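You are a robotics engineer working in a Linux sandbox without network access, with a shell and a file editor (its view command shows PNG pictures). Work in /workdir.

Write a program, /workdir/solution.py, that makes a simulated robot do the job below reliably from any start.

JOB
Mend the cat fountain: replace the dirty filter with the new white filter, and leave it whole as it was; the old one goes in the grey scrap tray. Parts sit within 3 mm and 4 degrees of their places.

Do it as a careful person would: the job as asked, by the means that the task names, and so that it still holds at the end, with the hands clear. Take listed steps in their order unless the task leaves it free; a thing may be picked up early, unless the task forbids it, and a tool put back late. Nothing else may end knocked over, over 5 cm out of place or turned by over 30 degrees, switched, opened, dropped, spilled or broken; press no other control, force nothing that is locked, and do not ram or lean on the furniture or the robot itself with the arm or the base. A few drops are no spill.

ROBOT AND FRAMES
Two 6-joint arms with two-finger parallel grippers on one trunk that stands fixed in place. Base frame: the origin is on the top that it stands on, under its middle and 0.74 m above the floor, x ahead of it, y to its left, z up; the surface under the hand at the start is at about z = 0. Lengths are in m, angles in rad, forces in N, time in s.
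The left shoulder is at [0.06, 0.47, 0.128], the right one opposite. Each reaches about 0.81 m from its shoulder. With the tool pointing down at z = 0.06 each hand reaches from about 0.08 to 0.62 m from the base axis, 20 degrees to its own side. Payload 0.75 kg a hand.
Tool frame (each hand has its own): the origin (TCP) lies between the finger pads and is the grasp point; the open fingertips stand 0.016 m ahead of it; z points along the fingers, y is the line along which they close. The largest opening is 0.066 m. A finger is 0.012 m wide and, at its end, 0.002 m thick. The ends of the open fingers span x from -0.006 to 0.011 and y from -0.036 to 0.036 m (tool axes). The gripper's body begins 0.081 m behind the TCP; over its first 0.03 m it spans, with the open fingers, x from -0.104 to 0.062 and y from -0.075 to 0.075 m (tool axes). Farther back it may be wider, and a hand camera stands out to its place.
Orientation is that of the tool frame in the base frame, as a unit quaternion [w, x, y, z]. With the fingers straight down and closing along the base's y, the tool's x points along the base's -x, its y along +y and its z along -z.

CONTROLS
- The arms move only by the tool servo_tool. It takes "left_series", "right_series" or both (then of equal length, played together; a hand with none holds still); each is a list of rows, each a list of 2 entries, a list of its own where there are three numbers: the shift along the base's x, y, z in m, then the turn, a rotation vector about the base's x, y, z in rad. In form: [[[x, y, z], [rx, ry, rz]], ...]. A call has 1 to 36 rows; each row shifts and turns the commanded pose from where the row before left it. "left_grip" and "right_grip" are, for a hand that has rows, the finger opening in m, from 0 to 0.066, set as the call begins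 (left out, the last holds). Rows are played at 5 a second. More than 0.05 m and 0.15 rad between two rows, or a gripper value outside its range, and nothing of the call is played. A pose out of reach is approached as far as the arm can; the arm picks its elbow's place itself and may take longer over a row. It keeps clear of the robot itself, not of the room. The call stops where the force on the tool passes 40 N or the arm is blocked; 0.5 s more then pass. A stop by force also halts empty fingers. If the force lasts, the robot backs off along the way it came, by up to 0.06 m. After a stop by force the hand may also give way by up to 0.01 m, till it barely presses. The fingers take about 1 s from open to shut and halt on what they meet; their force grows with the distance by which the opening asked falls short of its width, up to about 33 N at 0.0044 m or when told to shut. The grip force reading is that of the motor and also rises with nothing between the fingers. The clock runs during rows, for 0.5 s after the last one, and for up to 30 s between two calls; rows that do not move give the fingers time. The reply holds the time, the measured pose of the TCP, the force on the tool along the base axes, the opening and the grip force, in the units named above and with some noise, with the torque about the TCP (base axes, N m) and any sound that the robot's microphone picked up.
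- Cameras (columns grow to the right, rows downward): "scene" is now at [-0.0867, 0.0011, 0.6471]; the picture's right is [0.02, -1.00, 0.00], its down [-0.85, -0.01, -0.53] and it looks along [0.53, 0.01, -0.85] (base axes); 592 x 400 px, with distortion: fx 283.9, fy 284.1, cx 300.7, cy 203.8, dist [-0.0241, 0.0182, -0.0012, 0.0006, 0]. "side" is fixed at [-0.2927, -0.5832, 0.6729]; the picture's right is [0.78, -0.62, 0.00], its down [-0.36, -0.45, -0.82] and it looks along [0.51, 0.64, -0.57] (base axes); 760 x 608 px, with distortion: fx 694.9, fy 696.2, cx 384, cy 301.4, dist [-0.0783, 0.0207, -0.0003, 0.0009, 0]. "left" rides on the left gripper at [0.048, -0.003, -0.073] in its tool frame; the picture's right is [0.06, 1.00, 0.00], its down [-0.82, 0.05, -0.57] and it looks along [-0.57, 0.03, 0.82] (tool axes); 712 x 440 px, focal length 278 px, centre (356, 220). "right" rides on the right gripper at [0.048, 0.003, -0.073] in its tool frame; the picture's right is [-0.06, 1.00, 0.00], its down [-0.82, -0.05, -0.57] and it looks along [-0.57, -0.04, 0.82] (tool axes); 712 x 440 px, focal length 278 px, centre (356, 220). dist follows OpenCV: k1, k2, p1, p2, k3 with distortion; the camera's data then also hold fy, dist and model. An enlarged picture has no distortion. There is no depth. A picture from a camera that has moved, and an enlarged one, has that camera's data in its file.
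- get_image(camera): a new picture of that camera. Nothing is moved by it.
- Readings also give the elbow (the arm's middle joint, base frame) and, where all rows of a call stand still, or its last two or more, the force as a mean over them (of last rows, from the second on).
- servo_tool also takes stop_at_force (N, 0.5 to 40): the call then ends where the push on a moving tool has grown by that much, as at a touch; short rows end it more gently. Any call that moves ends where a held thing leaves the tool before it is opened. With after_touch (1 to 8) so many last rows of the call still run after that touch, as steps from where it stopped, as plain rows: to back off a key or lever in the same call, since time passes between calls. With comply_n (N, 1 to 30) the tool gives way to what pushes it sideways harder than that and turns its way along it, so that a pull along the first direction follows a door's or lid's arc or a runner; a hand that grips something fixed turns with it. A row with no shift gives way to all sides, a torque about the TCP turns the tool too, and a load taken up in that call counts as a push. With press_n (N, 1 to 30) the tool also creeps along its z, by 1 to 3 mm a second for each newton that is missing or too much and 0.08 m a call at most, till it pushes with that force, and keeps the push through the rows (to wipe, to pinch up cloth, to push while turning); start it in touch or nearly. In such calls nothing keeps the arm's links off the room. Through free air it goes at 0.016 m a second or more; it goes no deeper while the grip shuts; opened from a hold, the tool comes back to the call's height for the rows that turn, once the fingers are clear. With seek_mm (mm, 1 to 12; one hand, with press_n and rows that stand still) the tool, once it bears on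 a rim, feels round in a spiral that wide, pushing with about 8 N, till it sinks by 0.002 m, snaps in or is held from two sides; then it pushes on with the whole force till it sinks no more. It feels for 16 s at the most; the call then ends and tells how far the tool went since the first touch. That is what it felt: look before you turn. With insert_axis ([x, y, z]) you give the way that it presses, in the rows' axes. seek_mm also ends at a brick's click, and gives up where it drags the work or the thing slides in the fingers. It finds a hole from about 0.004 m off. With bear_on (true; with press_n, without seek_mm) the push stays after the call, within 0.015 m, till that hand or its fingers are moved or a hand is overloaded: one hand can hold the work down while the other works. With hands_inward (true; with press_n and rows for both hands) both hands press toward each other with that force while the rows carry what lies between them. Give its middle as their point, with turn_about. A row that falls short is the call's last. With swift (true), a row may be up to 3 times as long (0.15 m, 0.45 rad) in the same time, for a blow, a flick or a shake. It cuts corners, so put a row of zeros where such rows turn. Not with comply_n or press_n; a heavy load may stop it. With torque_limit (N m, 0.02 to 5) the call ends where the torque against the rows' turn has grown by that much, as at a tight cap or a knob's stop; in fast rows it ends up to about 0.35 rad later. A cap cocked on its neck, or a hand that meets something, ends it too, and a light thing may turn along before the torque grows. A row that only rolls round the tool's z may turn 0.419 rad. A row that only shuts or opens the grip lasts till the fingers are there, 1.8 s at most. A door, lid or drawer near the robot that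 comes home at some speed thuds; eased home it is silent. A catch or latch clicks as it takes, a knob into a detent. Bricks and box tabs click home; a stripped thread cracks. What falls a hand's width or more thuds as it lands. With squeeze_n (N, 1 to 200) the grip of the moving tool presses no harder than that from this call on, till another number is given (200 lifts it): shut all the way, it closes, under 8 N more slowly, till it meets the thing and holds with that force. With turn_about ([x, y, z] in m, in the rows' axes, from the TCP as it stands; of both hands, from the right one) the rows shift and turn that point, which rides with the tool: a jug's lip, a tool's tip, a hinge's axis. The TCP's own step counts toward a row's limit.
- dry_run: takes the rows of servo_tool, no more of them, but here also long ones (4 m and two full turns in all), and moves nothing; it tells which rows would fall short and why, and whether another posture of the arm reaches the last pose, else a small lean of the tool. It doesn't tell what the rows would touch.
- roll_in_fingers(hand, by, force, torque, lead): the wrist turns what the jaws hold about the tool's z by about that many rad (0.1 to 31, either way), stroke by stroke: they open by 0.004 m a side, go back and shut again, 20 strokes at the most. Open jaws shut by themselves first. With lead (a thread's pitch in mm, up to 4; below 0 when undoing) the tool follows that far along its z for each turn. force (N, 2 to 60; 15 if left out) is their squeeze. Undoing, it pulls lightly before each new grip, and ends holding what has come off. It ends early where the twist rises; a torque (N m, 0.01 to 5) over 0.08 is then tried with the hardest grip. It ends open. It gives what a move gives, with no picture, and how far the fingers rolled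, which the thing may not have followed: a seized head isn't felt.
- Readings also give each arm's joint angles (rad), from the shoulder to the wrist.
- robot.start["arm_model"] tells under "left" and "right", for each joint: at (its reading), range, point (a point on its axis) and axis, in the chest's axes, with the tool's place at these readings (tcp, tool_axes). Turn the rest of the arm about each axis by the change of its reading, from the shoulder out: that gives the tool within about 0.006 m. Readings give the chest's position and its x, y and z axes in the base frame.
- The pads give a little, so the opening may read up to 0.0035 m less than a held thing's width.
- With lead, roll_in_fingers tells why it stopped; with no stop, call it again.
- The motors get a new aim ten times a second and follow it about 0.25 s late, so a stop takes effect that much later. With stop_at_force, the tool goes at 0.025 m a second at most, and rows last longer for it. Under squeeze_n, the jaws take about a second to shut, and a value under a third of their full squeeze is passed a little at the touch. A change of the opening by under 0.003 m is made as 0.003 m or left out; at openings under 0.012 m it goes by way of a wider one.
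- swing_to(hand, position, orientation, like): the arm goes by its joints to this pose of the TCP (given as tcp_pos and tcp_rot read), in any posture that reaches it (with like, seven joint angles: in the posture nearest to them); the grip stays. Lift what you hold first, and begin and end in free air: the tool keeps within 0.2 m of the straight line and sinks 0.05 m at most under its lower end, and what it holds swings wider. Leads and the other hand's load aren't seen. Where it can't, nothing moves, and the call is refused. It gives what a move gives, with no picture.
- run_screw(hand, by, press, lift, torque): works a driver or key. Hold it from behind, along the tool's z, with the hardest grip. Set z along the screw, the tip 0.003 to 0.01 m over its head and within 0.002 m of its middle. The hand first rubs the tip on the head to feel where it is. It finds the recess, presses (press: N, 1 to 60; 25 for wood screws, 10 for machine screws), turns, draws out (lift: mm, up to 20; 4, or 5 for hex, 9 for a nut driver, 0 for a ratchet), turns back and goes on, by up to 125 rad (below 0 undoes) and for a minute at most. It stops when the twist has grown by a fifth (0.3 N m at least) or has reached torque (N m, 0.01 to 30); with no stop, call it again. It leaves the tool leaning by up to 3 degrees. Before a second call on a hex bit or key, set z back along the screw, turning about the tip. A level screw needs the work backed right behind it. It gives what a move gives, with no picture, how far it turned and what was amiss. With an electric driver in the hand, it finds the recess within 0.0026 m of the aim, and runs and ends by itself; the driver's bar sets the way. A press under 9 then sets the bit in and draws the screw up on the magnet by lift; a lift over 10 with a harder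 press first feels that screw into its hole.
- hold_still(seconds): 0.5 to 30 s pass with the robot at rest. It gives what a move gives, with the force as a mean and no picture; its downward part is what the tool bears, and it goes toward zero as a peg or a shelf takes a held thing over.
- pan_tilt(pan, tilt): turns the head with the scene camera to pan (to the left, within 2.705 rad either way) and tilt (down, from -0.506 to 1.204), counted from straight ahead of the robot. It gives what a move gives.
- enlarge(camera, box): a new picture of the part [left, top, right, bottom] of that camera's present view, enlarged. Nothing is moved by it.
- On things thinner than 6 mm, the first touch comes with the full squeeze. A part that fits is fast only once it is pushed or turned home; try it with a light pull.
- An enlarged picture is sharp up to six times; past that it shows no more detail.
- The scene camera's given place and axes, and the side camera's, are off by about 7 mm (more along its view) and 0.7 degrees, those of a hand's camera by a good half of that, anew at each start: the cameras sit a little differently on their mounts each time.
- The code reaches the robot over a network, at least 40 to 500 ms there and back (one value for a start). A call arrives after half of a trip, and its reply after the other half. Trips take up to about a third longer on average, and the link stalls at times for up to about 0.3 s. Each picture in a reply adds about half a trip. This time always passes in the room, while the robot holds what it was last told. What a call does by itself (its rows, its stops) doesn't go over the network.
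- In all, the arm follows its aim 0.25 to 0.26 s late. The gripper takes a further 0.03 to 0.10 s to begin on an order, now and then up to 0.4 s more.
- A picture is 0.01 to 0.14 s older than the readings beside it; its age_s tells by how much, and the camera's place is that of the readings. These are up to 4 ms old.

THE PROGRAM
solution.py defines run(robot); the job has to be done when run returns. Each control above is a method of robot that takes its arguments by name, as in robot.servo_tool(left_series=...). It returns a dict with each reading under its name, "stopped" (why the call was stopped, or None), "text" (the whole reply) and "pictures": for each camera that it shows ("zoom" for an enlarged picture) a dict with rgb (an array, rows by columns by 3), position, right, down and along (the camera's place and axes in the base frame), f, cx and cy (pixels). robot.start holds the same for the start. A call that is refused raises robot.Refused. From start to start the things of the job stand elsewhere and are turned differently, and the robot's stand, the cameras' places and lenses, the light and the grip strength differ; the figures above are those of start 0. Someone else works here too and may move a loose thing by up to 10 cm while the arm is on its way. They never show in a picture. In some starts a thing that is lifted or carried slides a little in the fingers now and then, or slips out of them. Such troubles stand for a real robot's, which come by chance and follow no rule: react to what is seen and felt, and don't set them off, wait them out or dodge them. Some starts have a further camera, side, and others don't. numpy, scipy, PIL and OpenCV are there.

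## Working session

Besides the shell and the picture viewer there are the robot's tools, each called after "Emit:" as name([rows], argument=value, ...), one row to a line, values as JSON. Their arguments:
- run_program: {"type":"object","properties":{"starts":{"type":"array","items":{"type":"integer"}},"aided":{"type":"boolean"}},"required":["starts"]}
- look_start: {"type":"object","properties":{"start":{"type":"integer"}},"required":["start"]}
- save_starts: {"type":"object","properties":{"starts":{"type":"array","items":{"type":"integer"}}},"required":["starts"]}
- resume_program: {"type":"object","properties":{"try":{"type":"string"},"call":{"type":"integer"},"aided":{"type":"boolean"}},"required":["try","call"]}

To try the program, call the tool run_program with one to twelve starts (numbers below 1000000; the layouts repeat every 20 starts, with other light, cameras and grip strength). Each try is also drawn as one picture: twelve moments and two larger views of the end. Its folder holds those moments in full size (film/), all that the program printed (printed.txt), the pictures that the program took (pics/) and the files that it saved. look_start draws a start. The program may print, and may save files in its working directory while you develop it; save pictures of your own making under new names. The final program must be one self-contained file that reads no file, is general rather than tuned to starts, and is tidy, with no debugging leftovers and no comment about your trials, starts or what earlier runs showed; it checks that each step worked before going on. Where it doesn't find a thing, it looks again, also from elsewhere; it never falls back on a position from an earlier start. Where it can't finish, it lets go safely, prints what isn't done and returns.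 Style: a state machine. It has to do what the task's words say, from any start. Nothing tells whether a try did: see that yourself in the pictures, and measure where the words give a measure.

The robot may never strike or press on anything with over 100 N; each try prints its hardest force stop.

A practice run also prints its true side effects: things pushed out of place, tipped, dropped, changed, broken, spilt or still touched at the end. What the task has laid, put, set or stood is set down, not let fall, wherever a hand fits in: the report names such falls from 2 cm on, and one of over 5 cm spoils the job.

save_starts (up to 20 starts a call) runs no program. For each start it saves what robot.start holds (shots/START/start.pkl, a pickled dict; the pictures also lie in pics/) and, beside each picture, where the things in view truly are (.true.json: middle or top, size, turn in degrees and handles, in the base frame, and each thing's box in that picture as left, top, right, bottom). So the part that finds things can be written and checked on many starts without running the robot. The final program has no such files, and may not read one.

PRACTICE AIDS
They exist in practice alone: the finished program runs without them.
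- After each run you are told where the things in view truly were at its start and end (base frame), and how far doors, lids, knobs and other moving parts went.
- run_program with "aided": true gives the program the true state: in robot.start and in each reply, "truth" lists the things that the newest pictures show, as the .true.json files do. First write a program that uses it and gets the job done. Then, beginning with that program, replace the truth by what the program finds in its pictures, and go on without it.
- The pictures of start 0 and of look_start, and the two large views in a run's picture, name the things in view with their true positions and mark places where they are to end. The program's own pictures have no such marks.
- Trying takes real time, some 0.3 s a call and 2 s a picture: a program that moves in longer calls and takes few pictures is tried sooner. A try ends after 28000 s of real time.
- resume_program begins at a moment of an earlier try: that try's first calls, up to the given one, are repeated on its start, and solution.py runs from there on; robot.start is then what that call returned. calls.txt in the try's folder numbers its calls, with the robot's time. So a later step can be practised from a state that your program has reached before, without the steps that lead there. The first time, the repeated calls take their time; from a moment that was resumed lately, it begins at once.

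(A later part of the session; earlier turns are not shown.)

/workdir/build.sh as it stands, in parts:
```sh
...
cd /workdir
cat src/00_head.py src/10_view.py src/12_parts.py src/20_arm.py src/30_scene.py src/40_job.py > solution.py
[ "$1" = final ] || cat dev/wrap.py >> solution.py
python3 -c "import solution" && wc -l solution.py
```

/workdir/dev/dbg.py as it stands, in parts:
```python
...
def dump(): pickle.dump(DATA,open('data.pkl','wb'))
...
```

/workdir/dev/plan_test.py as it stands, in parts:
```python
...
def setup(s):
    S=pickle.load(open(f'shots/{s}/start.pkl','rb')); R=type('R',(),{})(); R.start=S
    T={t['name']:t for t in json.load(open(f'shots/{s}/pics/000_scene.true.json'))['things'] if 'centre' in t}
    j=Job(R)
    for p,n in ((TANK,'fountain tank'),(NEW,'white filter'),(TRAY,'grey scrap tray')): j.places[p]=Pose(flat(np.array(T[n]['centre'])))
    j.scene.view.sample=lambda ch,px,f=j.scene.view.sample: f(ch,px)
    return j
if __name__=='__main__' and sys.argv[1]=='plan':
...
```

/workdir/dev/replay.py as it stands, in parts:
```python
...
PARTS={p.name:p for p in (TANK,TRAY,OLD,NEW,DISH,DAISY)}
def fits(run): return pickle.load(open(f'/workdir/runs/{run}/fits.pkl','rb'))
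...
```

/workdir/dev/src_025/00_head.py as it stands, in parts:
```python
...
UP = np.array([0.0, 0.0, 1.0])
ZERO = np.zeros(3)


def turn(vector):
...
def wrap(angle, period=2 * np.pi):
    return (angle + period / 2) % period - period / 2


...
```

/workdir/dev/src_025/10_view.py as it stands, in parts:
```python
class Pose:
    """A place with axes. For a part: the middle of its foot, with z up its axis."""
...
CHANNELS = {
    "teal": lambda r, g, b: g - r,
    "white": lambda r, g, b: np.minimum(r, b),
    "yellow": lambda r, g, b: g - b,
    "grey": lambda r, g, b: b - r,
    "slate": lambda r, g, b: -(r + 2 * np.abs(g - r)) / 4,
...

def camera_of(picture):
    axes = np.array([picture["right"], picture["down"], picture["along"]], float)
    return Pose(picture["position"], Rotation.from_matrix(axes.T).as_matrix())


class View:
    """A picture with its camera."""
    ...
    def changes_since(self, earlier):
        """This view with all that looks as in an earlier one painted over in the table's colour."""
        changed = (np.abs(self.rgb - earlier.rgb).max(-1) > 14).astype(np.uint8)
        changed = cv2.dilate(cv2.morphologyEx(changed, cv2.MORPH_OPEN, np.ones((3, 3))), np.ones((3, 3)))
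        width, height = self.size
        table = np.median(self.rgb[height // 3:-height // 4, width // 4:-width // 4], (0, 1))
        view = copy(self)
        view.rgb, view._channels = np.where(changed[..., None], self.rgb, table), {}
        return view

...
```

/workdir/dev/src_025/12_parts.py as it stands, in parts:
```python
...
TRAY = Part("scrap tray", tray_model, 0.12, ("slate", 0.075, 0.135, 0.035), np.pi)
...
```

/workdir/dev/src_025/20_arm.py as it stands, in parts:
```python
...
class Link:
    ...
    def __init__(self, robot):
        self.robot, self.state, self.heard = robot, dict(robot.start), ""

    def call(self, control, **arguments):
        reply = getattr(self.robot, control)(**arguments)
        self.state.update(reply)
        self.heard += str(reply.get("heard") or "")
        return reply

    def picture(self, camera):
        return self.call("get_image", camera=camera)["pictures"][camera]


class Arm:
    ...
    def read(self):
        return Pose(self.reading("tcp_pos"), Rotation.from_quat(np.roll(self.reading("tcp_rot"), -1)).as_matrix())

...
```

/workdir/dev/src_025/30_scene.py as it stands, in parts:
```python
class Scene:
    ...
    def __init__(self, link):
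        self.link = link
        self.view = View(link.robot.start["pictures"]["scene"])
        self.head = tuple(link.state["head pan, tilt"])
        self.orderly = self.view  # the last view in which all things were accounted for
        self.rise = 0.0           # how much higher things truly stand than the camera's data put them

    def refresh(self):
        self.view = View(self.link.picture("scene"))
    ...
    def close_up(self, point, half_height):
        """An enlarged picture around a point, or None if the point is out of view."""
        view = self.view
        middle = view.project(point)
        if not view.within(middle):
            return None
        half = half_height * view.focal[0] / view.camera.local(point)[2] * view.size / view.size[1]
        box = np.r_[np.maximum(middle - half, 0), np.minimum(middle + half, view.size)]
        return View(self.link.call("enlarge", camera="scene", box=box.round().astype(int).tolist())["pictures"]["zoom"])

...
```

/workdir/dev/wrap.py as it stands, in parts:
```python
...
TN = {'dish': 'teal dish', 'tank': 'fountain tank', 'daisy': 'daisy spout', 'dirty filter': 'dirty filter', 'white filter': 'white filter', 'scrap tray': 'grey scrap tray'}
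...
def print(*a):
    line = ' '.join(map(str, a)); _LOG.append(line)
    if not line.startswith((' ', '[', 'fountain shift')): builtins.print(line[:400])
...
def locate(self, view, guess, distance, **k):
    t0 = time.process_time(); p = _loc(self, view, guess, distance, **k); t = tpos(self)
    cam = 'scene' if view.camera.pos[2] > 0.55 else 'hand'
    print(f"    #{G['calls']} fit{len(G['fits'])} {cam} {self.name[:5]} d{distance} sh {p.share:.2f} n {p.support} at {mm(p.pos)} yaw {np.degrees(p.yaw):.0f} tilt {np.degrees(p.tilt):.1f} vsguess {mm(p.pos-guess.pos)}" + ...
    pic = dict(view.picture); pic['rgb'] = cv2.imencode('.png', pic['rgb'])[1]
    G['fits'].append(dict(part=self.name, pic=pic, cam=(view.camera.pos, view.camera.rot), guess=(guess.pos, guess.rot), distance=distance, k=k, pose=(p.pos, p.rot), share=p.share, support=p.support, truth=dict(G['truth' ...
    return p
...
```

```bash
cd /workdir && python3 - <<'E'
import re
p='src/10_view.py'; s=open(p).read()
s=s.replace('''def camera_of(picture):''','''def colour_gains(rgb):
    """The factors that undo a camera's brightness and colour cast, from how it shows the wooden table."""
    wood = CHANNELS["wood"](*np.moveaxis(cv2.blur(rgb.astype(np.float32), (5, 5)), -1, 0))
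    return TABLE_COLOUR / np.median(rgb[wood > np.percentile(wood, 88) - 0.12], 0)


def camera_of(picture):''')
s=s.replace('''        width, height = self.size
        table = np.median(self.rgb[height // 3:-height // 4, width // 4:-width // 4], (0, 1))
''','').replace("self.rgb, table), {}","self.rgb, TABLE_COLOUR), {}")
open(p,'w').write(s)
p='src/00_head.py'; s=open(p).read()
s=s.replace("ZERO = np.zeros(3)\n","ZERO = np.zeros(3)\nTABLE_COLOUR = np.array([159.0, 117.0, 72.0])\n")
open(p,'w').write(s)
p='src/20_arm.py'; s=open(p).read()
s=s.replace('''        self.robot, self.state, self.heard = robot, dict(robot.start), ""
''','''        self.robot, self.state, self.heard = robot, dict(robot.start), ""
        self.gains = {camera: colour_gains(picture["rgb"]) for camera, picture in robot.start["pictures"].items()}
''')
s=s.replace('''    def picture(self, camera):
        return self.call("get_image", camera=camera)["pictures"][camera]
''','''    def picture(self, camera, box=None):
        """A new picture in true colours, or an enlarged part of it."""
        if box:
            picture = self.call("enlarge", camera=camera, box=box)["pictures"]["zoom"]
        else:
            picture = self.call("get_image", camera=camera)["pictures"][camera]
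        return dict(picture, rgb=picture["rgb"] * self.gains[camera])
''')
open(p,'w').write(s)
p='src/30_scene.py'; s=open(p).read()
s=s.replace('''        self.view = View(link.robot.start["pictures"]["scene"])
        self.head = tuple(link.state["head pan, tilt"])
        self.orderly = self.view  # the last view in which all things were accounted for
        self.rise = 0.0           # how much higher things truly stand than the camera's data put them
''','''        self.head = tuple(link.state["head pan, tilt"])
        self.view = None
        self.orderly = None  # the last view in which all things were accounted for
        self.rise = 0.0      # how much higher things truly stand than the camera's data put them
''')
s=s.replace('''View(self.link.call("enlarge", camera="scene", box=box.round().astype(int).tolist())["pictures"]["zoom"])''','''View(self.link.picture("scene", box.round().astype(int).tolist()))''')
open(p,'w').write(s)
p='dev/wrap.py'; s=open(p).read()
s=s.replace("cv2.imencode('.png', pic['rgb'])[1]","cv2.imencode('.png', np.clip(pic['rgb'], 0, 255).round().astype(np.uint8))[1]")
open(p,'w').write(s)
p='dev/plan_test.py'; s=open(p).read()
s=s.replace("    j.scene.view.sample=lambda ch,px,f=j.scene.view.sample: f(ch,px)\n","    j.scene.view=View(dict(S['pictures']['scene'],rgb=S['pictures']['scene']['rgb']*j.link.gains['scene']))\n")
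open(p,'w').write(s)
E
./build.sh; grep -n imencode dev/*.py | cut -c1-150
cat > dev/regain.py <<'E'
exec(open('/workdir/dev/replay.py').read())
from PIL import Image
from multiprocessing import Pool
def gains(run): return {c:colour_gains(np.array(Image.open(f'/workdir/runs/{run}/pics/000_{c}.png').convert('RGB'))) for c in ('scene','left','right')}
def work(run):
    g=gains(run); out=[]; hand=None
    log=open(f'/workdir/runs/{run}/log.txt').read().split('\n')
    calls={int(l.split()[0].strip('.:')):l for l in open(f'/workdir/runs/{run}/calls.txt') if l.split() and l.split()[0].strip('.:').isdigit()}
    for i,f in enumerate(fits(run)):
        if f.get('aslant'): continue
        l=calls.get(f['call'],''); cam='scene' if f['cam'][0][2]>0.55 else 'left' if 'left' in l else 'right' if 'right' in l else None
        if cam is None: out.append((run,i,'??',l)); continue
        pic=dict(f['pic']); pic['rgb']=cv2.imdecode(pic['rgb'],1)*g[cam]; v=View(pic,Pose(*f['cam'])); part=PARTS[f['part']]
        if part is TRAY and cam!='scene': v.black_hides=False
        p=part.locate(v,Pose(*f['guess']),f['distance'],**f['k'])
        t=f['truth'].get(TN[part.name]); tp=np.array([*t['centre'][:2],t['centre'][2]-t['size'][2]/2]) if t else np.zeros(3)
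        out.append((run,i,cam,part.name,f['distance'],f['share'],p.share,f['support'],p.support,np.linalg.norm(p.pos-f['pose'][0])*1e3,(f['pose'][0]-tp)*1e3,(p.pos-tp)*1e3))
    return out
if __name__=='__main__':
    runs=[r.split('/')[-1] for a in sys.argv[1:] for r in sorted(glob.glob(f'/workdir/runs/{a}*'))]
    R=sum(Pool(2).map(work,runs),[]); pickle.dump(R,open('/tmp/R.pkl','wb'))
    np.set_printoptions(precision=1)
    for r in R:
        if r[2]=='??': print(r); continue
        if abs(r[5]-r[6])>0.12 or r[9]>2.5 and max(r[5],r[6])>0.3: print(r[0],r[1],r[2],r[3],r[4],f'sh {r[5]:.2f}>{r[6]:.2f} n {r[7]}>{r[8]} d {r[9]:.1f}',r[10],r[11])
    print(len(R))
E
head -12 runs/026_start30/calls.txt | cut -c1-150; time python3 dev/regain.py 026
```

```text
1467 solution.py
dev/drops.py:4:    pic = dict(pic); pic['rgb'] = cv2.imencode('.png', pic['rgb'])[1]; return pic
dev/wrap.py:42:    pic = dict(view.picture); pic['rgb'] = cv2.imencode('.png', np.clip(pic['rgb'], 0, 255).round().astype(np.uint8))[1]
dev/wrap.py:50:    pic = dict(view.picture); pic['rgb'] = cv2.imencode('.png', np.clip(pic['rgb'], 0, 255).round().astype(np.uint8))[1]
1 5.0 s servo_tool
2 6.4 s servo_tool
3 6.5 s get_image
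4 10.8 s servo_tool
5 12.2 s servo_tool
6 12.4 s get_image
7 12.6 s get_image
8 13.1 s enlarge
9 13.6 s enlarge
10 14.1 s enlarge
11 20.2 s servo_tool
12 21.4 s servo_tool
('026_start20', 3, '??', '13 20.0 s get_image\n')
('026_start20', 4, '??', '17 24.8 s get_image\n')
('026_start20', 5, '??', '21 29.6 s get_image\n')
('026_start20', 6, '??', '34 51.2 s get_image\n')
('026_start20', 7, '??', '38 57.0 s get_image\n')
('026_start20', 8, '??', '46 66.2 s get_image\n')
('026_start20', 9, '??', '56 78.4 s get_image\n')
('026_start20', 10, '??', '63 93.3 s get_image\n')
('026_start20', 11, '??', '66 100.4 s get_image\n')
('026_start20', 16, '??', '92 137.2 s get_image\n')
('026_start20', 17, '??', '96 143.4 s get_image\n')
('026_start20', 18, '??', '104 152.9 s get_image\n')
('026_start20', 19, '??', '106 156.1 s get_image\n')
('026_start20', 20, '??', '109 163.2 s get_image\n')
('026_start20', 26, '??', '138 202.4 s get_image\n')
('026_start20', 27, '??', '142 208.7 s get_image\n')
('026_start20', 28, '??', '146 213.6 s get_image\n')
('026_start20', 29, '??', '150 221.6 s get_image\n')
('026_start20', 30, '??', '154 227.0 s get_image\n')
('026_start20', 31, '??', '165 240.9 s get_image\n')
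('026_start20', 32, '??', '167 244.7 s get_image\n')
('026_start20', 34, '??', '171 253.5 s get_image\n')
('026_start20', 41, '??', '197 287.0 s get_image\n')
('026_start20', 42, '??', '201 293.2 s get_image\n')
('026_start20', 43, '??', '205 301.1 s get_image\n')
('026_start20', 44, '??', '209 307.3 s get_image\n')
('026_start20', 52, '??', '222 322.7 s get_image\n')
('026_start20', 53, '??', '226 328.9 s get_image\n')
('026_start20', 54, '??', '230 337.0 s get_image\n')
('026_start20', 55, '??', '234 342.0 s get_image\n')
('026_start20', 56, '??', '242 351.5 s get_image\n')
('026_start20', 57, '??', '244 356.6 s get_image\n')
('026_start20', 59, '??', '248 363.4 s get_image\n')
('026_start20', 60, '??', '275 397.5 s get_image\n')
('026_start20', 66, '??', '285 411.1 s get_image\n')
('026_start20', 67, '??', '289 417.4 s get_image\n')
('026_start20', 68, '??', '293 425.6 s get_image\n')
('026_start20', 69, '??', '297 431.4 s get_image\n')
('026_start20', 70, '??', '305 441.1 s get_image\n')
('026_start20', 71, '??', '307 446.3 s get_image\n')
('026_start20', 73, '??', '311 452.4 s get_image\n')
('026_start20', 74, '??', '334 481.7 s get_image\n')
('026_start20', 79, '??', '344 497.3 s get_image\n')
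('026_start20', 80, '??', '348 502.9 s get_image\n')
('026_start20', 81, '??', '352 510.7 s get_image\n')
('026_start20', 82, '??', '356 516.4 s get_image\n')
('026_start20', 83, '??', '364 526.0 s get_image\n')
('026_start20', 84, '??', '366 531.4 s get_image\n')
('026_start20', 86, '??', '370 537.2 s get_image\n')
('026_start20', 87, '??', '391 563.2 s get_image\n')
('026_start21', 3, '??', '13 24.3 s get_image\n')
('026_start21', 4, '??', '17 30.5 s get_image\n')
('026_start21', 5, '??', '21 36.1 s get_image\n')
('026_start21', 6, '??', '35 61.5 s get_image\n')
('026_start21', 7, '??', '39 68.3 s get_image\n')
('026_start21', 8, '??', '47 79.4 s get_image\n')
('026_start21', 9, '??', '51 85.5 s get_image\n')
('026_start21', 10, '??', '58 101.9 s get_image\n')
('026_start21', 11, '??', '61 110.0 s get_image\n')
('026_start21', 16, '??', '88 155.3 s get_image\n')
('026_start21', 17, '??', '92 162.2 s get_image\n')
('026_start21', 18, '??', '100 173.6 s get_image\n')
('026_start21', 19, '??', '102 177.4 s get_image\n')
('026_start21', 20, '??', '105 185.4 s get_image\n')
('026_start21', 26, '??', '133 229.3 s get_image\n')
('026_start21', 27, '??', '137 236.0 s get_image\n')
('026_start21', 28, '??', '141 244.9 s get_image\n')
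('026_start21', 29, '??', '145 252.0 s get_image\n')
('026_start21', 30, '??', '156 267.9 s get_image\n')
('026_start21', 31, '??', '158 273.1 s get_image\n')
('026_start21', 33, '??', '162 283.0 s get_image\n')
('026_start21', 40, '??', '192 329.3 s get_image\n')
('026_start21', 41, '??', '196 336.4 s get_image\n')
('026_start21', 42, '??', '200 345.8 s get_image\n')
('026_start21', 43, '??', '204 352.8 s get_image\n')
('026_start21', 44, '??', '212 364.2 s get_image\n')
('026_start21', 45, '??', '214 370.0 s get_image\n')
('026_start21', 47, '??', '218 377.4 s get_image\n')
('026_start21', 48, '??', '246 421.0 s get_image\n')
('026_start21', 54, '??', '256 438.4 s get_image\n')
('026_start21', 55, '??', '260 445.2 s get_image\n')
('026_start21', 56, '??', '264 454.4 s get_image\n')
('026_start21', 57, '??', '268 461.3 s get_image\n')
('026_start21', 58, '??', '276 472.9 s get_image\n')
('026_start21', 59, '??', '278 478.6 s get_image\n')
('026_start21', 61, '??', '282 485.9 s get_image\n')
('026_start21', 62, '??', '305 521.2 s get_image\n')
('026_start21', 67, '??', '315 539.5 s get_image\n')
('026_start21', 68, '??', '319 546.6 s get_image\n')
('026_start21', 69, '??', '323 555.5 s get_image\n')
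('026_start21', 70, '??', '327 562.3 s get_image\n')
('026_start21', 71, '??', '335 574.0 s get_image\n')
('026_start21', 72, '??', '337 580.0 s get_image\n')
('026_start21', 74, '??', '341 587.1 s get_image\n')
('026_start21', 75, '??', '361 616.5 s get_image\n')
('026_start22', 3, '??', '13 23.2 s get_image\n')
('026_start22', 4, '??', '17 28.4 s get_image\n')
('026_start22', 5, '??', '31 52.8 s get_image\n')
('026_start22', 6, '??', '35 59.4 s get_image\n')
('026_start22', 7, '??', '43 69.7 s get_image\n')
('026_start22', 8, '??', '51 81.0 s get_image\n')
('026_start22', 9, '??', '58 97.1 s get_image\n')
('026_start22', 10, '??', '61 105.2 s get_image\n')
('026_start22', 15, '??', '90 151.6 s get_image\n')
('026_start22', 16, '??', '94 158.0 s get_image\n')
('026_start22', 17, '??', '102 168.5 s get_image\n')
('026_start22', 18, '??', '104 172.1 s get_image\n')
('026_start22', 19, '??', '107 179.7 s get_image\n')
('026_start22', 25, '??', '136 223.1 s get_image\n')
('026_start22', 26, '??', '140 229.9 s get_image\n')
('026_start22', 27, '??', '144 238.4 s get_image\n')
('026_start22', 28, '??', '148 245.1 s get_image\n')
('026_start22', 29, '??', '159 260.3 s get_image\n')
('026_start22', 30, '??', '161 264.8 s get_image\n')
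('026_start22', 32, '??', '165 274.4 s get_image\n')
('026_start22', 39, '??', '194 316.3 s get_image\n')
('026_start22', 40, '??', '198 323.0 s get_image\n')
('026_start22', 41, '??', '202 331.9 s get_image\n')
('026_start22', 42, '??', '206 338.2 s get_image\n')
('026_start22', 43, '??', '214 349.1 s get_image\n')
('026_start22', 44, '??', '216 354.7 s get_image\n')
('026_start22', 46, '??', '220 362.1 s get_image\n')
('026_start22', 47, '??', '247 400.4 s get_image\n')
026_start22 49 scene scrap tray 0.03 sh 1.00>0.83 n 96>80 d 37.8 [15.9 -1.9 -5.9] [-9.2  9.4 20.1]
('026_start22', 53, '??', '257 417.0 s get_image\n')
('026_start22', 54, '??', '261 423.5 s get_image\n')
('026_start22', 55, '??', '265 432.2 s get_image\n')
('026_start22', 56, '??', '269 438.7 s get_image\n')
('026_start22', 57, '??', '277 449.4 s get_image\n')
('026_start22', 58, '??', '279 455.0 s get_image\n')
026_start22 59 scene tank 0.03 sh 0.55>0.55 n 106>106 d 4.4 [18.9 -3.5 -9.1] [ 17.3  -3.3 -13.1]
('026_start22', 60, '??', '283 461.8 s get_image\n')
('026_start22', 61, '??', '305 492.9 s get_image\n')
('026_start22', 66, '??', '315 510.2 s get_image\n')
('026_start22', 67, '??', '319 516.7 s get_image\n')
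('026_start22', 68, '??', '323 525.8 s get_image\n')
('026_start22', 69, '??', '327 532.3 s get_image\n')
('026_start22', 70, '??', '335 543.2 s get_image\n')
('026_start22', 71, '??', '337 549.3 s get_image\n')
('026_start22', 73, '??', '341 555.9 s get_image\n')
('026_start22', 74, '??', '360 582.5 s get_image\n')
('026_start23', 3, '??', '13 15.7 s get_image\n')
('026_start23', 4, '??', '17 21.0 s get_image\n')
('026_start23', 5, '??', '21 25.5 s get_image\n')
('026_start23', 6, '??', '34 47.5 s get_image\n')
('026_start23', 7, '??', '38 53.1 s get_image\n')
('026_start23', 8, '??', '46 62.3 s get_image\n')
('026_start23', 9, '??', '55 73.0 s get_image\n')
('026_start23', 10, '??', '62 87.3 s get_image\n')
('026_start23', 11, '??', '65 93.9 s get_image\n')
('026_start23', 16, '??', '93 133.9 s get_image\n')
('026_start23', 17, '??', '97 140.0 s get_image\n')
('026_start23', 18, '??', '105 149.3 s get_image\n')
('026_start23', 19, '??', '107 152.6 s get_image\n')
('026_start23', 20, '??', '110 162.7 s get_image\n')
('026_start23', 26, '??', '139 198.1 s get_image\n')
('026_start23', 27, '??', '143 204.0 s get_image\n')
('026_start23', 28, '??', '147 211.7 s get_image\n')
('026_start23', 29, '??', '151 217.5 s get_image\n')
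('026_start23', 30, '??', '162 230.7 s get_image\n')
('026_start23', 31, '??', '164 235.2 s get_image\n')
('026_start23', 33, '??', '168 244.2 s get_image\n')
('026_start23', 40, '??', '199 283.4 s get_image\n')
('026_start23', 41, '??', '203 289.5 s get_image\n')
('026_start23', 42, '??', '207 297.8 s get_image\n')
('026_start23', 43, '??', '211 303.1 s get_image\n')
('026_start23', 51, '??', '224 317.0 s get_image\n')
('026_start23', 52, '??', '228 323.3 s get_image\n')
('026_start23', 53, '??', '232 331.3 s get_image\n')
('026_start23', 54, '??', '236 337.6 s get_image\n')
('026_start23', 55, '??', '244 346.9 s get_image\n')
('026_start23', 56, '??', '246 352.1 s get_image\n')
('026_start23', 58, '??', '250 358.5 s get_image\n')
('026_start23', 59, '??', '277 391.5 s get_image\n')
('026_start23', 65, '??', '287 404.2 s get_image\n')
('026_start23', 66, '??', '291 410.3 s get_image\n')
('026_start23', 67, '??', '295 419.7 s get_image\n')
('026_start23', 68, '??', '299 425.6 s get_image\n')
('026_start23', 69, '??', '307 434.7 s get_image\n')
('026_start23', 70, '??', '309 440.0 s get_image\n')
('026_start23', 72, '??', '313 449.3 s get_image\n')
('026_start23', 73, '??', '335 476.3 s get_image\n')
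('026_start23', 78, '??', '345 491.8 s get_image\n')
('026_start23', 79, '??', '349 497.4 s get_image\n')
('026_start23', 80, '??', '353 504.7 s get_image\n')
('026_start23', 81, '??', '357 510.5 s get_image\n')
('026_start23', 82, '??', '365 520.2 s get_image\n')
('026_start23', 83, '??', '367 525.5 s get_image\n')
('026_start23', 85, '??', '371 530.8 s get_image\n')
('026_start23', 86, '??', '394 558.5 s get_image\n')
('026_start24', 3, '??', '13 23.2 s get_image\n')
('026_start24', 4, '??', '17 28.9 s get_image\n')
('026_start24', 5, '??', '29 50.1 s get_image\n')
('026_start24', 6, '??', '33 57.0 s get_image\n')
('026_start24', 7, '??', '41 67.6 s get_image\n')
('026_start24', 8, '??', '53 83.8 s get_image\n')
('026_start24', 9, '??', '60 99.8 s get_image\n')
('026_start24', 10, '??', '63 108.4 s get_image\n')
('026_start24', 15, '??', '92 155.4 s get_image\n')
('026_start24', 16, '??', '96 162.0 s get_image\n')
('026_start24', 17, '??', '104 173.0 s get_image\n')
('026_start24', 18, '??', '106 176.8 s get_image\n')
('026_start24', 19, '??', '109 184.5 s get_image\n')
('026_start24', 25, '??', '139 229.2 s get_image\n')
('026_start24', 26, '??', '143 235.4 s get_image\n')
('026_start24', 27, '??', '147 243.3 s get_image\n')
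('026_start24', 28, '??', '151 250.4 s get_image\n')
('026_start24', 29, '??', '162 266.0 s get_image\n')
('026_start24', 30, '??', '164 271.3 s get_image\n')
('026_start24', 32, '??', '168 280.7 s get_image\n')
('026_start24', 39, '??', '198 323.8 s get_image\n')
('026_start24', 40, '??', '202 330.4 s get_image\n')
('026_start24', 41, '??', '206 339.0 s get_image\n')
('026_start24', 42, '??', '210 345.7 s get_image\n')
('026_start24', 43, '??', '218 356.2 s get_image\n')
('026_start24', 44, '??', '220 361.9 s get_image\n')
('026_start24', 46, '??', '224 369.0 s get_image\n')
('026_start24', 47, '??', '252 409.1 s get_image\n')
('026_start24', 53, '??', '262 426.0 s get_image\n')
('026_start24', 54, '??', '266 432.5 s get_image\n')
('026_start24', 55, '??', '270 441.5 s get_image\n')
('026_start24', 56, '??', '274 448.2 s get_image\n')
('026_start24', 63, '??', '285 466.4 s get_image\n')
('026_start24', 64, '??', '289 473.0 s get_image\n')
('026_start24', 65, '??', '293 482.5 s get_image\n')
('026_start24', 66, '??', '297 488.6 s get_image\n')
('026_start24', 67, '??', '305 499.6 s get_image\n')
('026_start24', 68, '??', '307 505.3 s get_image\n')
('026_start24', 70, '??', '311 513.2 s get_image\n')
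('026_start24', 71, '??', '333 544.3 s get_image\n')
('026_start24', 76, '??', '343 561.8 s get_image\n')
('026_start24', 77, '??', '347 568.9 s get_image\n')
('026_start24', 78, '??', '351 577.9 s get_image\n')
('026_start24', 79, '??', '355 584.5 s get_image\n')
('026_start24', 80, '??', '363 595.2 s get_image\n')
('026_start24', 81, '??', '365 601.1 s get_image\n')
('026_start24', 83, '??', '369 608.4 s get_image\n')
('026_start24', 84, '??', '392 639.6 s get_image\n')
('026_start25', 3, '??', '13 21.9 s get_image\n')
('026_start25', 4, '??', '17 27.1 s get_image\n')
('026_start25', 5, '??', '21 32.1 s get_image\n')
('026_start25', 6, '??', '34 53.5 s get_image\n')
('026_start25', 7, '??', '38 59.3 s get_image\n')
('026_start25', 8, '??', '46 69.1 s get_image\n')
('026_start25', 9, '??', '54 79.3 s get_image\n')
('026_start25', 10, '??', '61 94.5 s get_image\n')
('026_start25', 11, '??', '64 101.8 s get_image\n')
026_start25 13 scene scrap tray 0.03 sh 0.81>1.00 n 78>96 d 36.0 [-25.7  16.5  18.8] [-2.5  6.1 -6.6]
('026_start25', 16, '??', '92 143.1 s get_image\n')
('026_start25', 17, '??', '96 149.3 s get_image\n')
('026_start25', 18, '??', '104 158.9 s get_image\n')
('026_start25', 19, '??', '106 162.4 s get_image\n')
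('026_start25', 20, '??', '109 169.7 s get_image\n')
026_start25 22 scene scrap tray 0.03 sh 1.00>0.80 n 96>77 d 36.5 [-2.5  6.1 -6.5] [-26.   16.7  19.3]
('026_start25', 26, '??', '139 210.5 s get_image\n')
('026_start25', 27, '??', '143 216.7 s get_image\n')
('026_start25', 28, '??', '147 224.3 s get_image\n')
('026_start25', 29, '??', '151 230.6 s get_image\n')
('026_start25', 30, '??', '162 244.6 s get_image\n')
('026_start25', 31, '??', '164 248.6 s get_image\n')
('026_start25', 33, '??', '168 257.1 s get_image\n')
('026_start25', 40, '??', '198 297.6 s get_image\n')
('026_start25', 41, '??', '202 303.5 s get_image\n')
('026_start25', 42, '??', '206 312.3 s get_image\n')
('026_start25', 43, '??', '210 318.6 s get_image\n')
('026_start25', 44, '??', '218 328.5 s get_image\n')
('026_start25', 45, '??', '220 333.8 s get_image\n')
('026_start25', 47, '??', '224 340.5 s get_image\n')
('026_start25', 48, '??', '252 375.9 s get_image\n')
('026_start25', 54, '??', '262 391.5 s get_image\n')
('026_start25', 55, '??', '266 397.6 s get_image\n')
< truncated lines 288-295 >
...25', 68, '??', '325 487.5 s get_image\n')
('026_start25', 69, '??', '329 496.1 s get_image\n')
('026_start25', 70, '??', '333 502.0 s get_image\n')
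('026_start25', 71, '??', '341 511.9 s get_image\n')
('026_start25', 72, '??', '343 517.4 s get_image\n')
('026_start25', 74, '??', '347 523.4 s get_image\n')
('026_start25', 75, '??', '366 548.7 s get_image\n')
('026_start26', 3, '??', '13 20.0 s get_image\n')
('026_start26', 4, '??', '17 25.1 s get_image\n')
('026_start26', 5, '??', '31 49.8 s get_image\n')
('026_start26', 6, '??', '35 56.6 s get_image\n')
('026_start26', 7, '??', '43 67.3 s get_image\n')
('026_start26', 8, '??', '47 72.9 s get_image\n')
('026_start26', 9, '??', '54 89.1 s get_image\n')
('026_start26', 10, '??', '57 97.2 s get_image\n')
('026_start26', 15, '??', '83 138.5 s get_image\n')
('026_start26', 16, '??', '87 144.8 s get_image\n')
('026_start26', 17, '??', '95 155.9 s get_image\n')
('026_start26', 18, '??', '97 159.4 s get_image\n')
('026_start26', 19, '??', '100 167.0 s get_image\n')
('026_start26', 25, '??', '129 211.7 s get_image\n')
('026_start26', 26, '??', '133 218.7 s get_image\n')
('026_start26', 27, '??', '137 224.8 s get_image\n')
('026_start26', 28, '??', '141 233.0 s get_image\n')
('026_start26', 29, '??', '145 240.0 s get_image\n')
('026_start26', 30, '??', '156 254.8 s get_image\n')
('026_start26', 31, '??', '158 259.1 s get_image\n')
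('026_start26', 33, '??', '162 268.7 s get_image\n')
('026_start26', 40, '??', '189 308.2 s get_image\n')
('026_start26', 41, '??', '193 314.7 s get_image\n')
('026_start26', 42, '??', '197 323.8 s get_image\n')
('026_start26', 43, '??', '201 331.2 s get_image\n')
('026_start26', 44, '??', '209 341.7 s get_image\n')
('026_start26', 45, '??', '211 347.2 s get_image\n')
('026_start26', 47, '??', '215 354.7 s get_image\n')
('026_start26', 48, '??', '242 392.8 s get_image\n')
('026_start26', 54, '??', '252 408.0 s get_image\n')
('026_start26', 55, '??', '256 414.4 s get_image\n')
('026_start26', 56, '??', '260 422.8 s get_image\n')
('026_start26', 57, '??', '264 429.5 s get_image\n')
('026_start26', 58, '??', '272 440.2 s get_image\n')
('026_start26', 59, '??', '274 445.7 s get_image\n')
('026_start26', 61, '??', '278 452.2 s get_image\n')
('026_start26', 62, '??', '301 484.4 s get_image\n')
('026_start26', 67, '??', '311 501.5 s get_image\n')
('026_start26', 68, '??', '315 508.5 s get_image\n')
('026_start26', 69, '??', '319 517.6 s get_image\n')
('026_start26', 70, '??', '323 524.5 s get_image\n')
('026_start26', 71, '??', '331 535.0 s get_image\n')
('026_start26', 72, '??', '333 540.9 s get_image\n')
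('026_start26', 74, '??', '337 547.7 s get_image\n')
('026_start26', 75, '??', '357 575.1 s get_image\n')
('026_start27', 3, '??', '13 23.4 s get_image\n')
('026_start27', 4, '??', '17 28.6 s get_image\n')
('026_start27', 5, '??', '21 34.2 s get_image\n')
('026_start27', 6, '??', '33 55.0 s get_image\n')
('026_start27', 7, '??', '37 61.7 s get_image\n')
('026_start27', 8, '??', '45 72.7 s get_image\n')
('026_start27', 9, '??', '57 89.3 s get_image\n')
('026_start27', 10, '??', '64 105.0 s get_image\n')
('026_start27', 11, '??', '67 113.3 s get_image\n')
('026_start27', 16, '??', '94 153.8 s get_image\n')
('026_start27', 17, '??', '98 160.8 s get_image\n')
('026_start27', 18, '??', '106 171.5 s get_image\n')
('026_start27', 19, '??', '108 175.1 s get_image\n')
('026_start27', 20, '??', '111 182.4 s get_image\n')
('026_start27', 26, '??', '139 224.4 s get_image\n')
('026_start27', 27, '??', '143 231.2 s get_image\n')
('026_start27', 28, '??', '147 236.8 s get_image\n')
('026_start27', 29, '??', '151 245.0 s get_image\n')
('026_start27', 30, '??', '155 251.4 s get_image\n')
('026_start27', 31, '??', '166 267.0 s get_image\n')
('026_start27', 32, '??', '168 271.5 s get_image\n')
('026_start27', 34, '??', '172 280.8 s get_image\n')
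('026_start27', 41, '??', '198 319.5 s get_image\n')
('026_start27', 42, '??', '202 326.3 s get_image\n')
('026_start27', 43, '??', '206 335.2 s get_image\n')
('026_start27', 44, '??', '210 341.1 s get_image\n')
('026_start27', 45, '??', '218 351.9 s get_image\n')
('026_start27', 46, '??', '220 357.5 s get_image\n')
('026_start27', 48, '??', '224 364.8 s get_image\n')
('026_start27', 49, '??', '251 404.3 s get_image\n')
('026_start27', 55, '??', '261 420.4 s get_image\n')
('026_start27', 56, '??', '265 427.3 s get_image\n')
('026_start27', 57, '??', '269 435.6 s get_image\n')
('026_start27', 58, '??', '273 442.7 s get_image\n')
('026_start27', 59, '??', '281 453.6 s get_image\n')
('026_start27', 60, '??', '283 459.2 s get_image\n')
('026_start27', 62, '??', '287 466.0 s get_image\n')
('026_start27', 63, '??', '310 498.8 s get_image\n')
('026_start27', 68, '??', '320 515.5 s get_image\n')
('026_start27', 69, '??', '324 522.4 s get_image\n')
('026_start27', 70, '??', '328 531.3 s get_image\n')
('026_start27', 71, '??', '332 538.2 s get_image\n')
('026_start27', 72, '??', '340 548.9 s get_image\n')
('026_start27', 73, '??', '342 554.5 s get_image\n')
('026_start27', 75, '??', '346 561.6 s get_image\n')
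('026_start27', 76, '??', '368 591.8 s get_image\n')
026_start28 1 scene scrap tray 0.03 sh 1.00>0.89 n 96>85 d 28.5 [ 3.1 13.5 -4.3] [-15.   24.   15.1]
('026_start28', 3, '??', '13 20.0 s get_image\n')
('026_start28', 4, '??', '17 26.0 s get_image\n')
('026_start28', 5, '??', '32 49.2 s get_image\n')
('026_start28', 6, '??', '36 56.1 s get_image\n')
('026_start28', 7, '??', '44 66.1 s get_image\n')
('026_start28', 8, '??', '54 79.5 s get_image\n')
('026_start28', 9, '??', '61 95.0 s get_image\n')
('026_start28', 10, '??', '64 102.5 s get_image\n')
('026_start28', 15, '??', '93 148.5 s get_image\n')
('026_start28', 16, '??', '97 154.9 s get_image\n')
('026_start28', 17, '??', '105 165.4 s get_image\n')
('026_start28', 18, '??', '107 168.9 s get_image\n')
('026_start28', 19, '??', '110 176.0 s get_image\n')
('026_start28', 25, '??', '139 216.7 s get_image\n')
('026_start28', 26, '??', '143 222.6 s get_image\n')
('026_start28', 27, '??', '147 230.9 s get_image\n')
('026_start28', 28, '??', '151 237.1 s get_image\n')
('026_start28', 29, '??', '162 251.9 s get_image\n')
('026_start28', 30, '??', '164 256.2 s get_image\n')
('026_start28', 32, '??', '168 265.4 s get_image\n')
('026_start28', 39, '??', '197 304.3 s get_image\n')
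('026_start28', 40, '??', '201 310.9 s get_image\n')
('026_start28', 41, '??', '205 318.7 s get_image\n')
('026_start28', 42, '??', '209 325.4 s get_image\n')
('026_start28', 43, '??', '217 335.7 s get_image\n')
('026_start28', 44, '??', '219 341.1 s get_image\n')
('026_start28', 46, '??', '223 348.6 s get_image\n')
('026_start28', 47, '??', '250 385.4 s get_image\n')
('026_start28', 53, '??', '260 400.4 s get_image\n')
('026_start28', 54, '??', '264 406.6 s get_image\n')
('026_start28', 55, '??', '268 414.7 s get_image\n')
('026_start28', 56, '??', '272 420.2 s get_image\n')
('026_start28', 57, '??', '280 430.3 s get_image\n')
('026_start28', 58, '??', '282 435.8 s get_image\n')
('026_start28', 60, '??', '286 442.2 s get_image\n')
('026_start28', 61, '??', '308 472.2 s get_image\n')
('026_start28', 66, '??', '318 489.3 s get_image\n')
('026_start28', 67, '??', '322 496.2 s get_image\n')
('026_start28', 68, '??', '326 504.9 s get_image\n')
('026_start28', 69, '??', '330 511.9 s get_image\n')
('026_start28', 70, '??', '338 522.1 s get_image\n')
('026_start28', 71, '??', '340 527.8 s get_image\n')
('026_start28', 73, '??', '344 534.4 s get_image\n')
('026_start28', 74, '??', '364 561.9 s get_image\n')
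('026_start29', 3, '??', '13 19.4 s get_image\n')
('026_start29', 4, '??', '17 24.3 s get_image\n')
('026_start29', 5, '??', '33 47.7 s get_image\n')
('026_start29', 6, '??', '37 53.8 s get_image\n')
('026_start29', 7, '??', '45 63.6 s get_image\n')
('026_start29', 8, '??', '57 78.6 s get_image\n')
('026_start29', 9, '??', '64 93.6 s get_image\n')
('026_start29', 10, '??', '67 100.6 s get_image\n')
('026_start29', 15, '??', '95 141.4 s get_image\n')
('026_start29', 16, '??', '99 147.5 s get_image\n')
('026_start29', 17, '??', '107 157.3 s get_image\n')
('026_start29', 18, '??', '109 160.6 s get_image\n')
('026_start29', 19, '??', '112 169.7 s get_image\n')
('026_start29', 25, '??', '141 207.8 s get_image\n')
('026_start29', 26, '??', '145 213.8 s get_image\n')
('026_start29', 27, '??', '156 227.8 s get_image\n')
('026_start29', 28, '??', '158 231.9 s get_image\n')
('026_start29', 29, '??', '161 238.9 s get_image\n')
('026_start29', 36, '??', '191 280.6 s get_image\n')
('026_start29', 37, '??', '195 287.6 s get_image\n')
('026_start29', 38, '??', '199 293.2 s get_image\n')
('026_start29', 39, '??', '203 300.7 s get_image\n')
('026_start29', 40, '??', '207 307.2 s get_image\n')
026_start29 43 scene dirty filter 0.03 sh 0.10>0.97 n 24>189 d 40.1 [ 28.9  -1.1 -16.7] [-0.7  2.1 10. ]
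026_start29 44 scene dirty filter 0.03 sh 0.26>0.00 n 62>0 d 66.2 [427.9  25.3 -37.6] [380.9  28.7   9.1]
('026_start29', 49, '??', '221 329.9 s get_image\n')
('026_start29', 50, '??', '225 335.4 s get_image\n')
('026_start29', 51, '??', '233 345.3 s get_image\n')
('026_start29', 52, '??', '235 350.7 s get_image\n')
('026_start29', 53, '??', '238 356.8 s get_image\n')
('026_start29', 60, '??', '269 399.2 s get_image\n')
('026_start29', 61, '??', '273 405.5 s get_image\n')
('026_start29', 62, '??', '277 410.2 s get_image\n')
('026_start29', 63, '??', '281 415.2 s get_image\n')
('026_start29', 64, '??', '285 420.7 s get_image\n')
('026_start29', 65, '??', '289 428.2 s get_image\n')
('026_start29', 66, '??', '293 434.5 s get_image\n')
('026_start29', 67, '??', '301 444.3 s get_image\n')
('026_start29', 68, '??', '303 449.6 s get_image\n')
('026_start29', 70, '??', '307 456.4 s get_image\n')
('026_start29', 77, '??', '333 490.2 s get_image\n')
('026_start29', 78, '??', '337 496.3 s get_image\n')
('026_start29', 79, '??', '341 503.8 s get_image\n')
('026_start29', 80, '??', '345 509.6 s get_image\n')
('026_start29', 81, '??', '353 519.4 s get_image\n')
('026_start29', 82, '??', '355 524.7 s get_image\n')
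('026_start29', 84, '??', '359 530.5 s get_image\n')
('026_start29', 85, '??', '386 566.1 s get_image\n')
026_start29 88 scene dirty filter 0.03 sh 1.00>1.00 n 96>122 d 3.5 [ 0.6 -0.4  4.9] [-1.1  0.4  7.8]
('026_start29', 91, '??', '396 578.1 s get_image\n')
('026_start29', 92, '??', '400 584.4 s get_image\n')
('026_start29', 93, '??', '404 593.3 s get_image\n')
('026_start29', 94, '??', '408 599.0 s get_image\n')
('026_start29', 95, '??', '416 608.9 s get_image\n')
('026_start29', 96, '??', '418 614.1 s get_image\n')
('026_start29', 98, '??', '422 622.7 s get_image\n')
('026_start29', 99, '??', '444 650.8 s get_image\n')
('026_start29', 104, '??', '454 663.4 s get_image\n')
('026_start29', 105, '??', '458 669.5 s get_image\n')
('026_start29', 106, '??', '462 677.0 s get_image\n')
('026_start29', 107, '??', '466 682.5 s get_image\n')
('026_start29', 108, '??', '474 692.0 s get_image\n')
('026_start29', 109, '??', '476 697.7 s get_image\n')
('026_start29', 111, '??', '480 703.5 s get_image\n')
('026_start29', 112, '??', '500 728.2 s get_image\n')
026_start29 115 scene dirty filter 0.03 sh 1.00>0.91 n 100>214 d 3.4 [ 0.2 -0.2  5.5] [-1.4  0.6  8.3]
('026_start30', 3, '??', '13 21.5 s get_image\n')
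('026_start30', 4, '??', '17 26.6 s get_image\n')
('026_start30', 5, '??', '21 31.5 s get_image\n')
('026_start30', 6, '??', '34 51.9 s get_image\n')
('026_start30', 7, '??', '38 58.0 s get_image\n')
('026_start30', 8, '??', '46 67.3 s get_image\n')
('026_start30', 9, '??', '54 77.3 s get_image\n')
('026_start30', 10, '??', '61 91.9 s get_image\n')
('026_start30', 11, '??', '64 99.5 s get_image\n')
('026_start30', 16, '??', '91 138.7 s get_image\n')
('026_start30', 17, '??', '95 145.0 s get_image\n')
('026_start30', 18, '??', '103 154.8 s get_image\n')
('026_start30', 19, '??', '105 158.0 s get_image\n')
('026_start30', 20, '??', '108 165.4 s get_image\n')
('026_start30', 26, '??', '136 202.3 s get_image\n')
('026_start30', 27, '??', '140 208.9 s get_image\n')
('026_start30', 33, '??', '151 220.6 s get_image\n')
('026_start30', 39, '??', '162 231.4 s get_image\n')
('026_start30', 45, '??', '173 242.3 s get_image\n')
('026_start30', 46, '??', '177 249.1 s get_image\n')
('026_start30', 52, '??', '188 260.8 s get_image\n')
('026_start30', 58, '??', '199 271.9 s get_image\n')
('026_start30', 59, '??', '203 279.0 s get_image\n')
('026_start30', 65, '??', '214 290.6 s get_image\n')
('026_start30', 66, '??', '218 297.4 s get_image\n')
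('026_start30', 72, '??', '229 308.9 s get_image\n')
('026_start30', 78, '??', '240 319.9 s get_image\n')
('026_start31', 3, '??', '13 25.0 s get_image\n')
('026_start31', 4, '??', '17 31.0 s get_image\n')
('026_start31', 5, '??', '30 55.8 s get_image\n')
('026_start31', 6, '??', '34 62.6 s get_image\n')
('026_start31', 7, '??', '42 74.5 s get_image\n')
('026_start31', 8, '??', '51 87.6 s get_image\n')
('026_start31', 9, '??', '58 104.2 s get_image\n')
('026_start31', 10, '??', '61 112.0 s get_image\n')
('026_start31', 15, '??', '89 159.9 s get_image\n')
('026_start31', 16, '??', '93 167.2 s get_image\n')
('026_start31', 17, '??', '101 179.1 s get_image\n')
('026_start31', 18, '??', '103 182.9 s get_image\n')
('026_start31', 19, '??', '106 191.0 s get_image\n')
('026_start31', 25, '??', '136 238.9 s get_image\n')
('026_start31', 26, '??', '140 245.7 s get_image\n')
('026_start31', 27, '??', '144 254.2 s get_image\n')
('026_start31', 28, '??', '148 261.6 s get_image\n')
('026_start31', 29, '??', '159 278.3 s get_image\n')
('026_start31', 30, '??', '161 283.0 s get_image\n')
('026_start31', 32, '??', '165 292.3 s get_image\n')
('026_start31', 39, '??', '195 339.7 s get_image\n')
('026_start31', 40, '??', '199 346.6 s get_image\n')
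('026_start31', 41, '??', '203 356.4 s get_image\n')
('026_start31', 42, '??', '207 363.8 s get_image\n')
('026_start31', 43, '??', '215 375.4 s get_image\n')
('026_start31', 44, '??', '217 381.4 s get_image\n')
('026_start31', 46, '??', '221 389.7 s get_image\n')
('026_start31', 47, '??', '248 431.8 s get_image\n')
('026_start31', 53, '??', '258 450.9 s get_image\n')
('026_start31', 54, '??', '262 458.2 s get_image\n')
('026_start31', 55, '??', '266 467.6 s get_image\n')
('026_start31', 56, '??', '270 474.5 s get_image\n')
('026_start31', 57, '??', '278 486.1 s get_image\n')
('026_start31', 58, '??', '280 492.0 s get_image\n')
('026_start31', 60, '??', '284 499.6 s get_image\n')
('026_start31', 61, '??', '306 532.7 s get_image\n')
('026_start31', 66, '??', '316 551.9 s get_image\n')
('026_start31', 67, '??', '320 558.8 s get_image\n')
('026_start31', 68, '??', '324 567.7 s get_image\n')
('026_start31', 69, '??', '328 574.8 s get_image\n')
('026_start31', 70, '??', '336 586.7 s get_image\n')
('026_start31', 71, '??', '338 592.9 s get_image\n')
('026_start31', 73, '??', '342 599.5 s get_image\n')
('026_start31', 74, '??', '363 631.7 s get_image\n')
1015
real	0m18.981s
user	0m32.511s
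sys	0m0.359s
```

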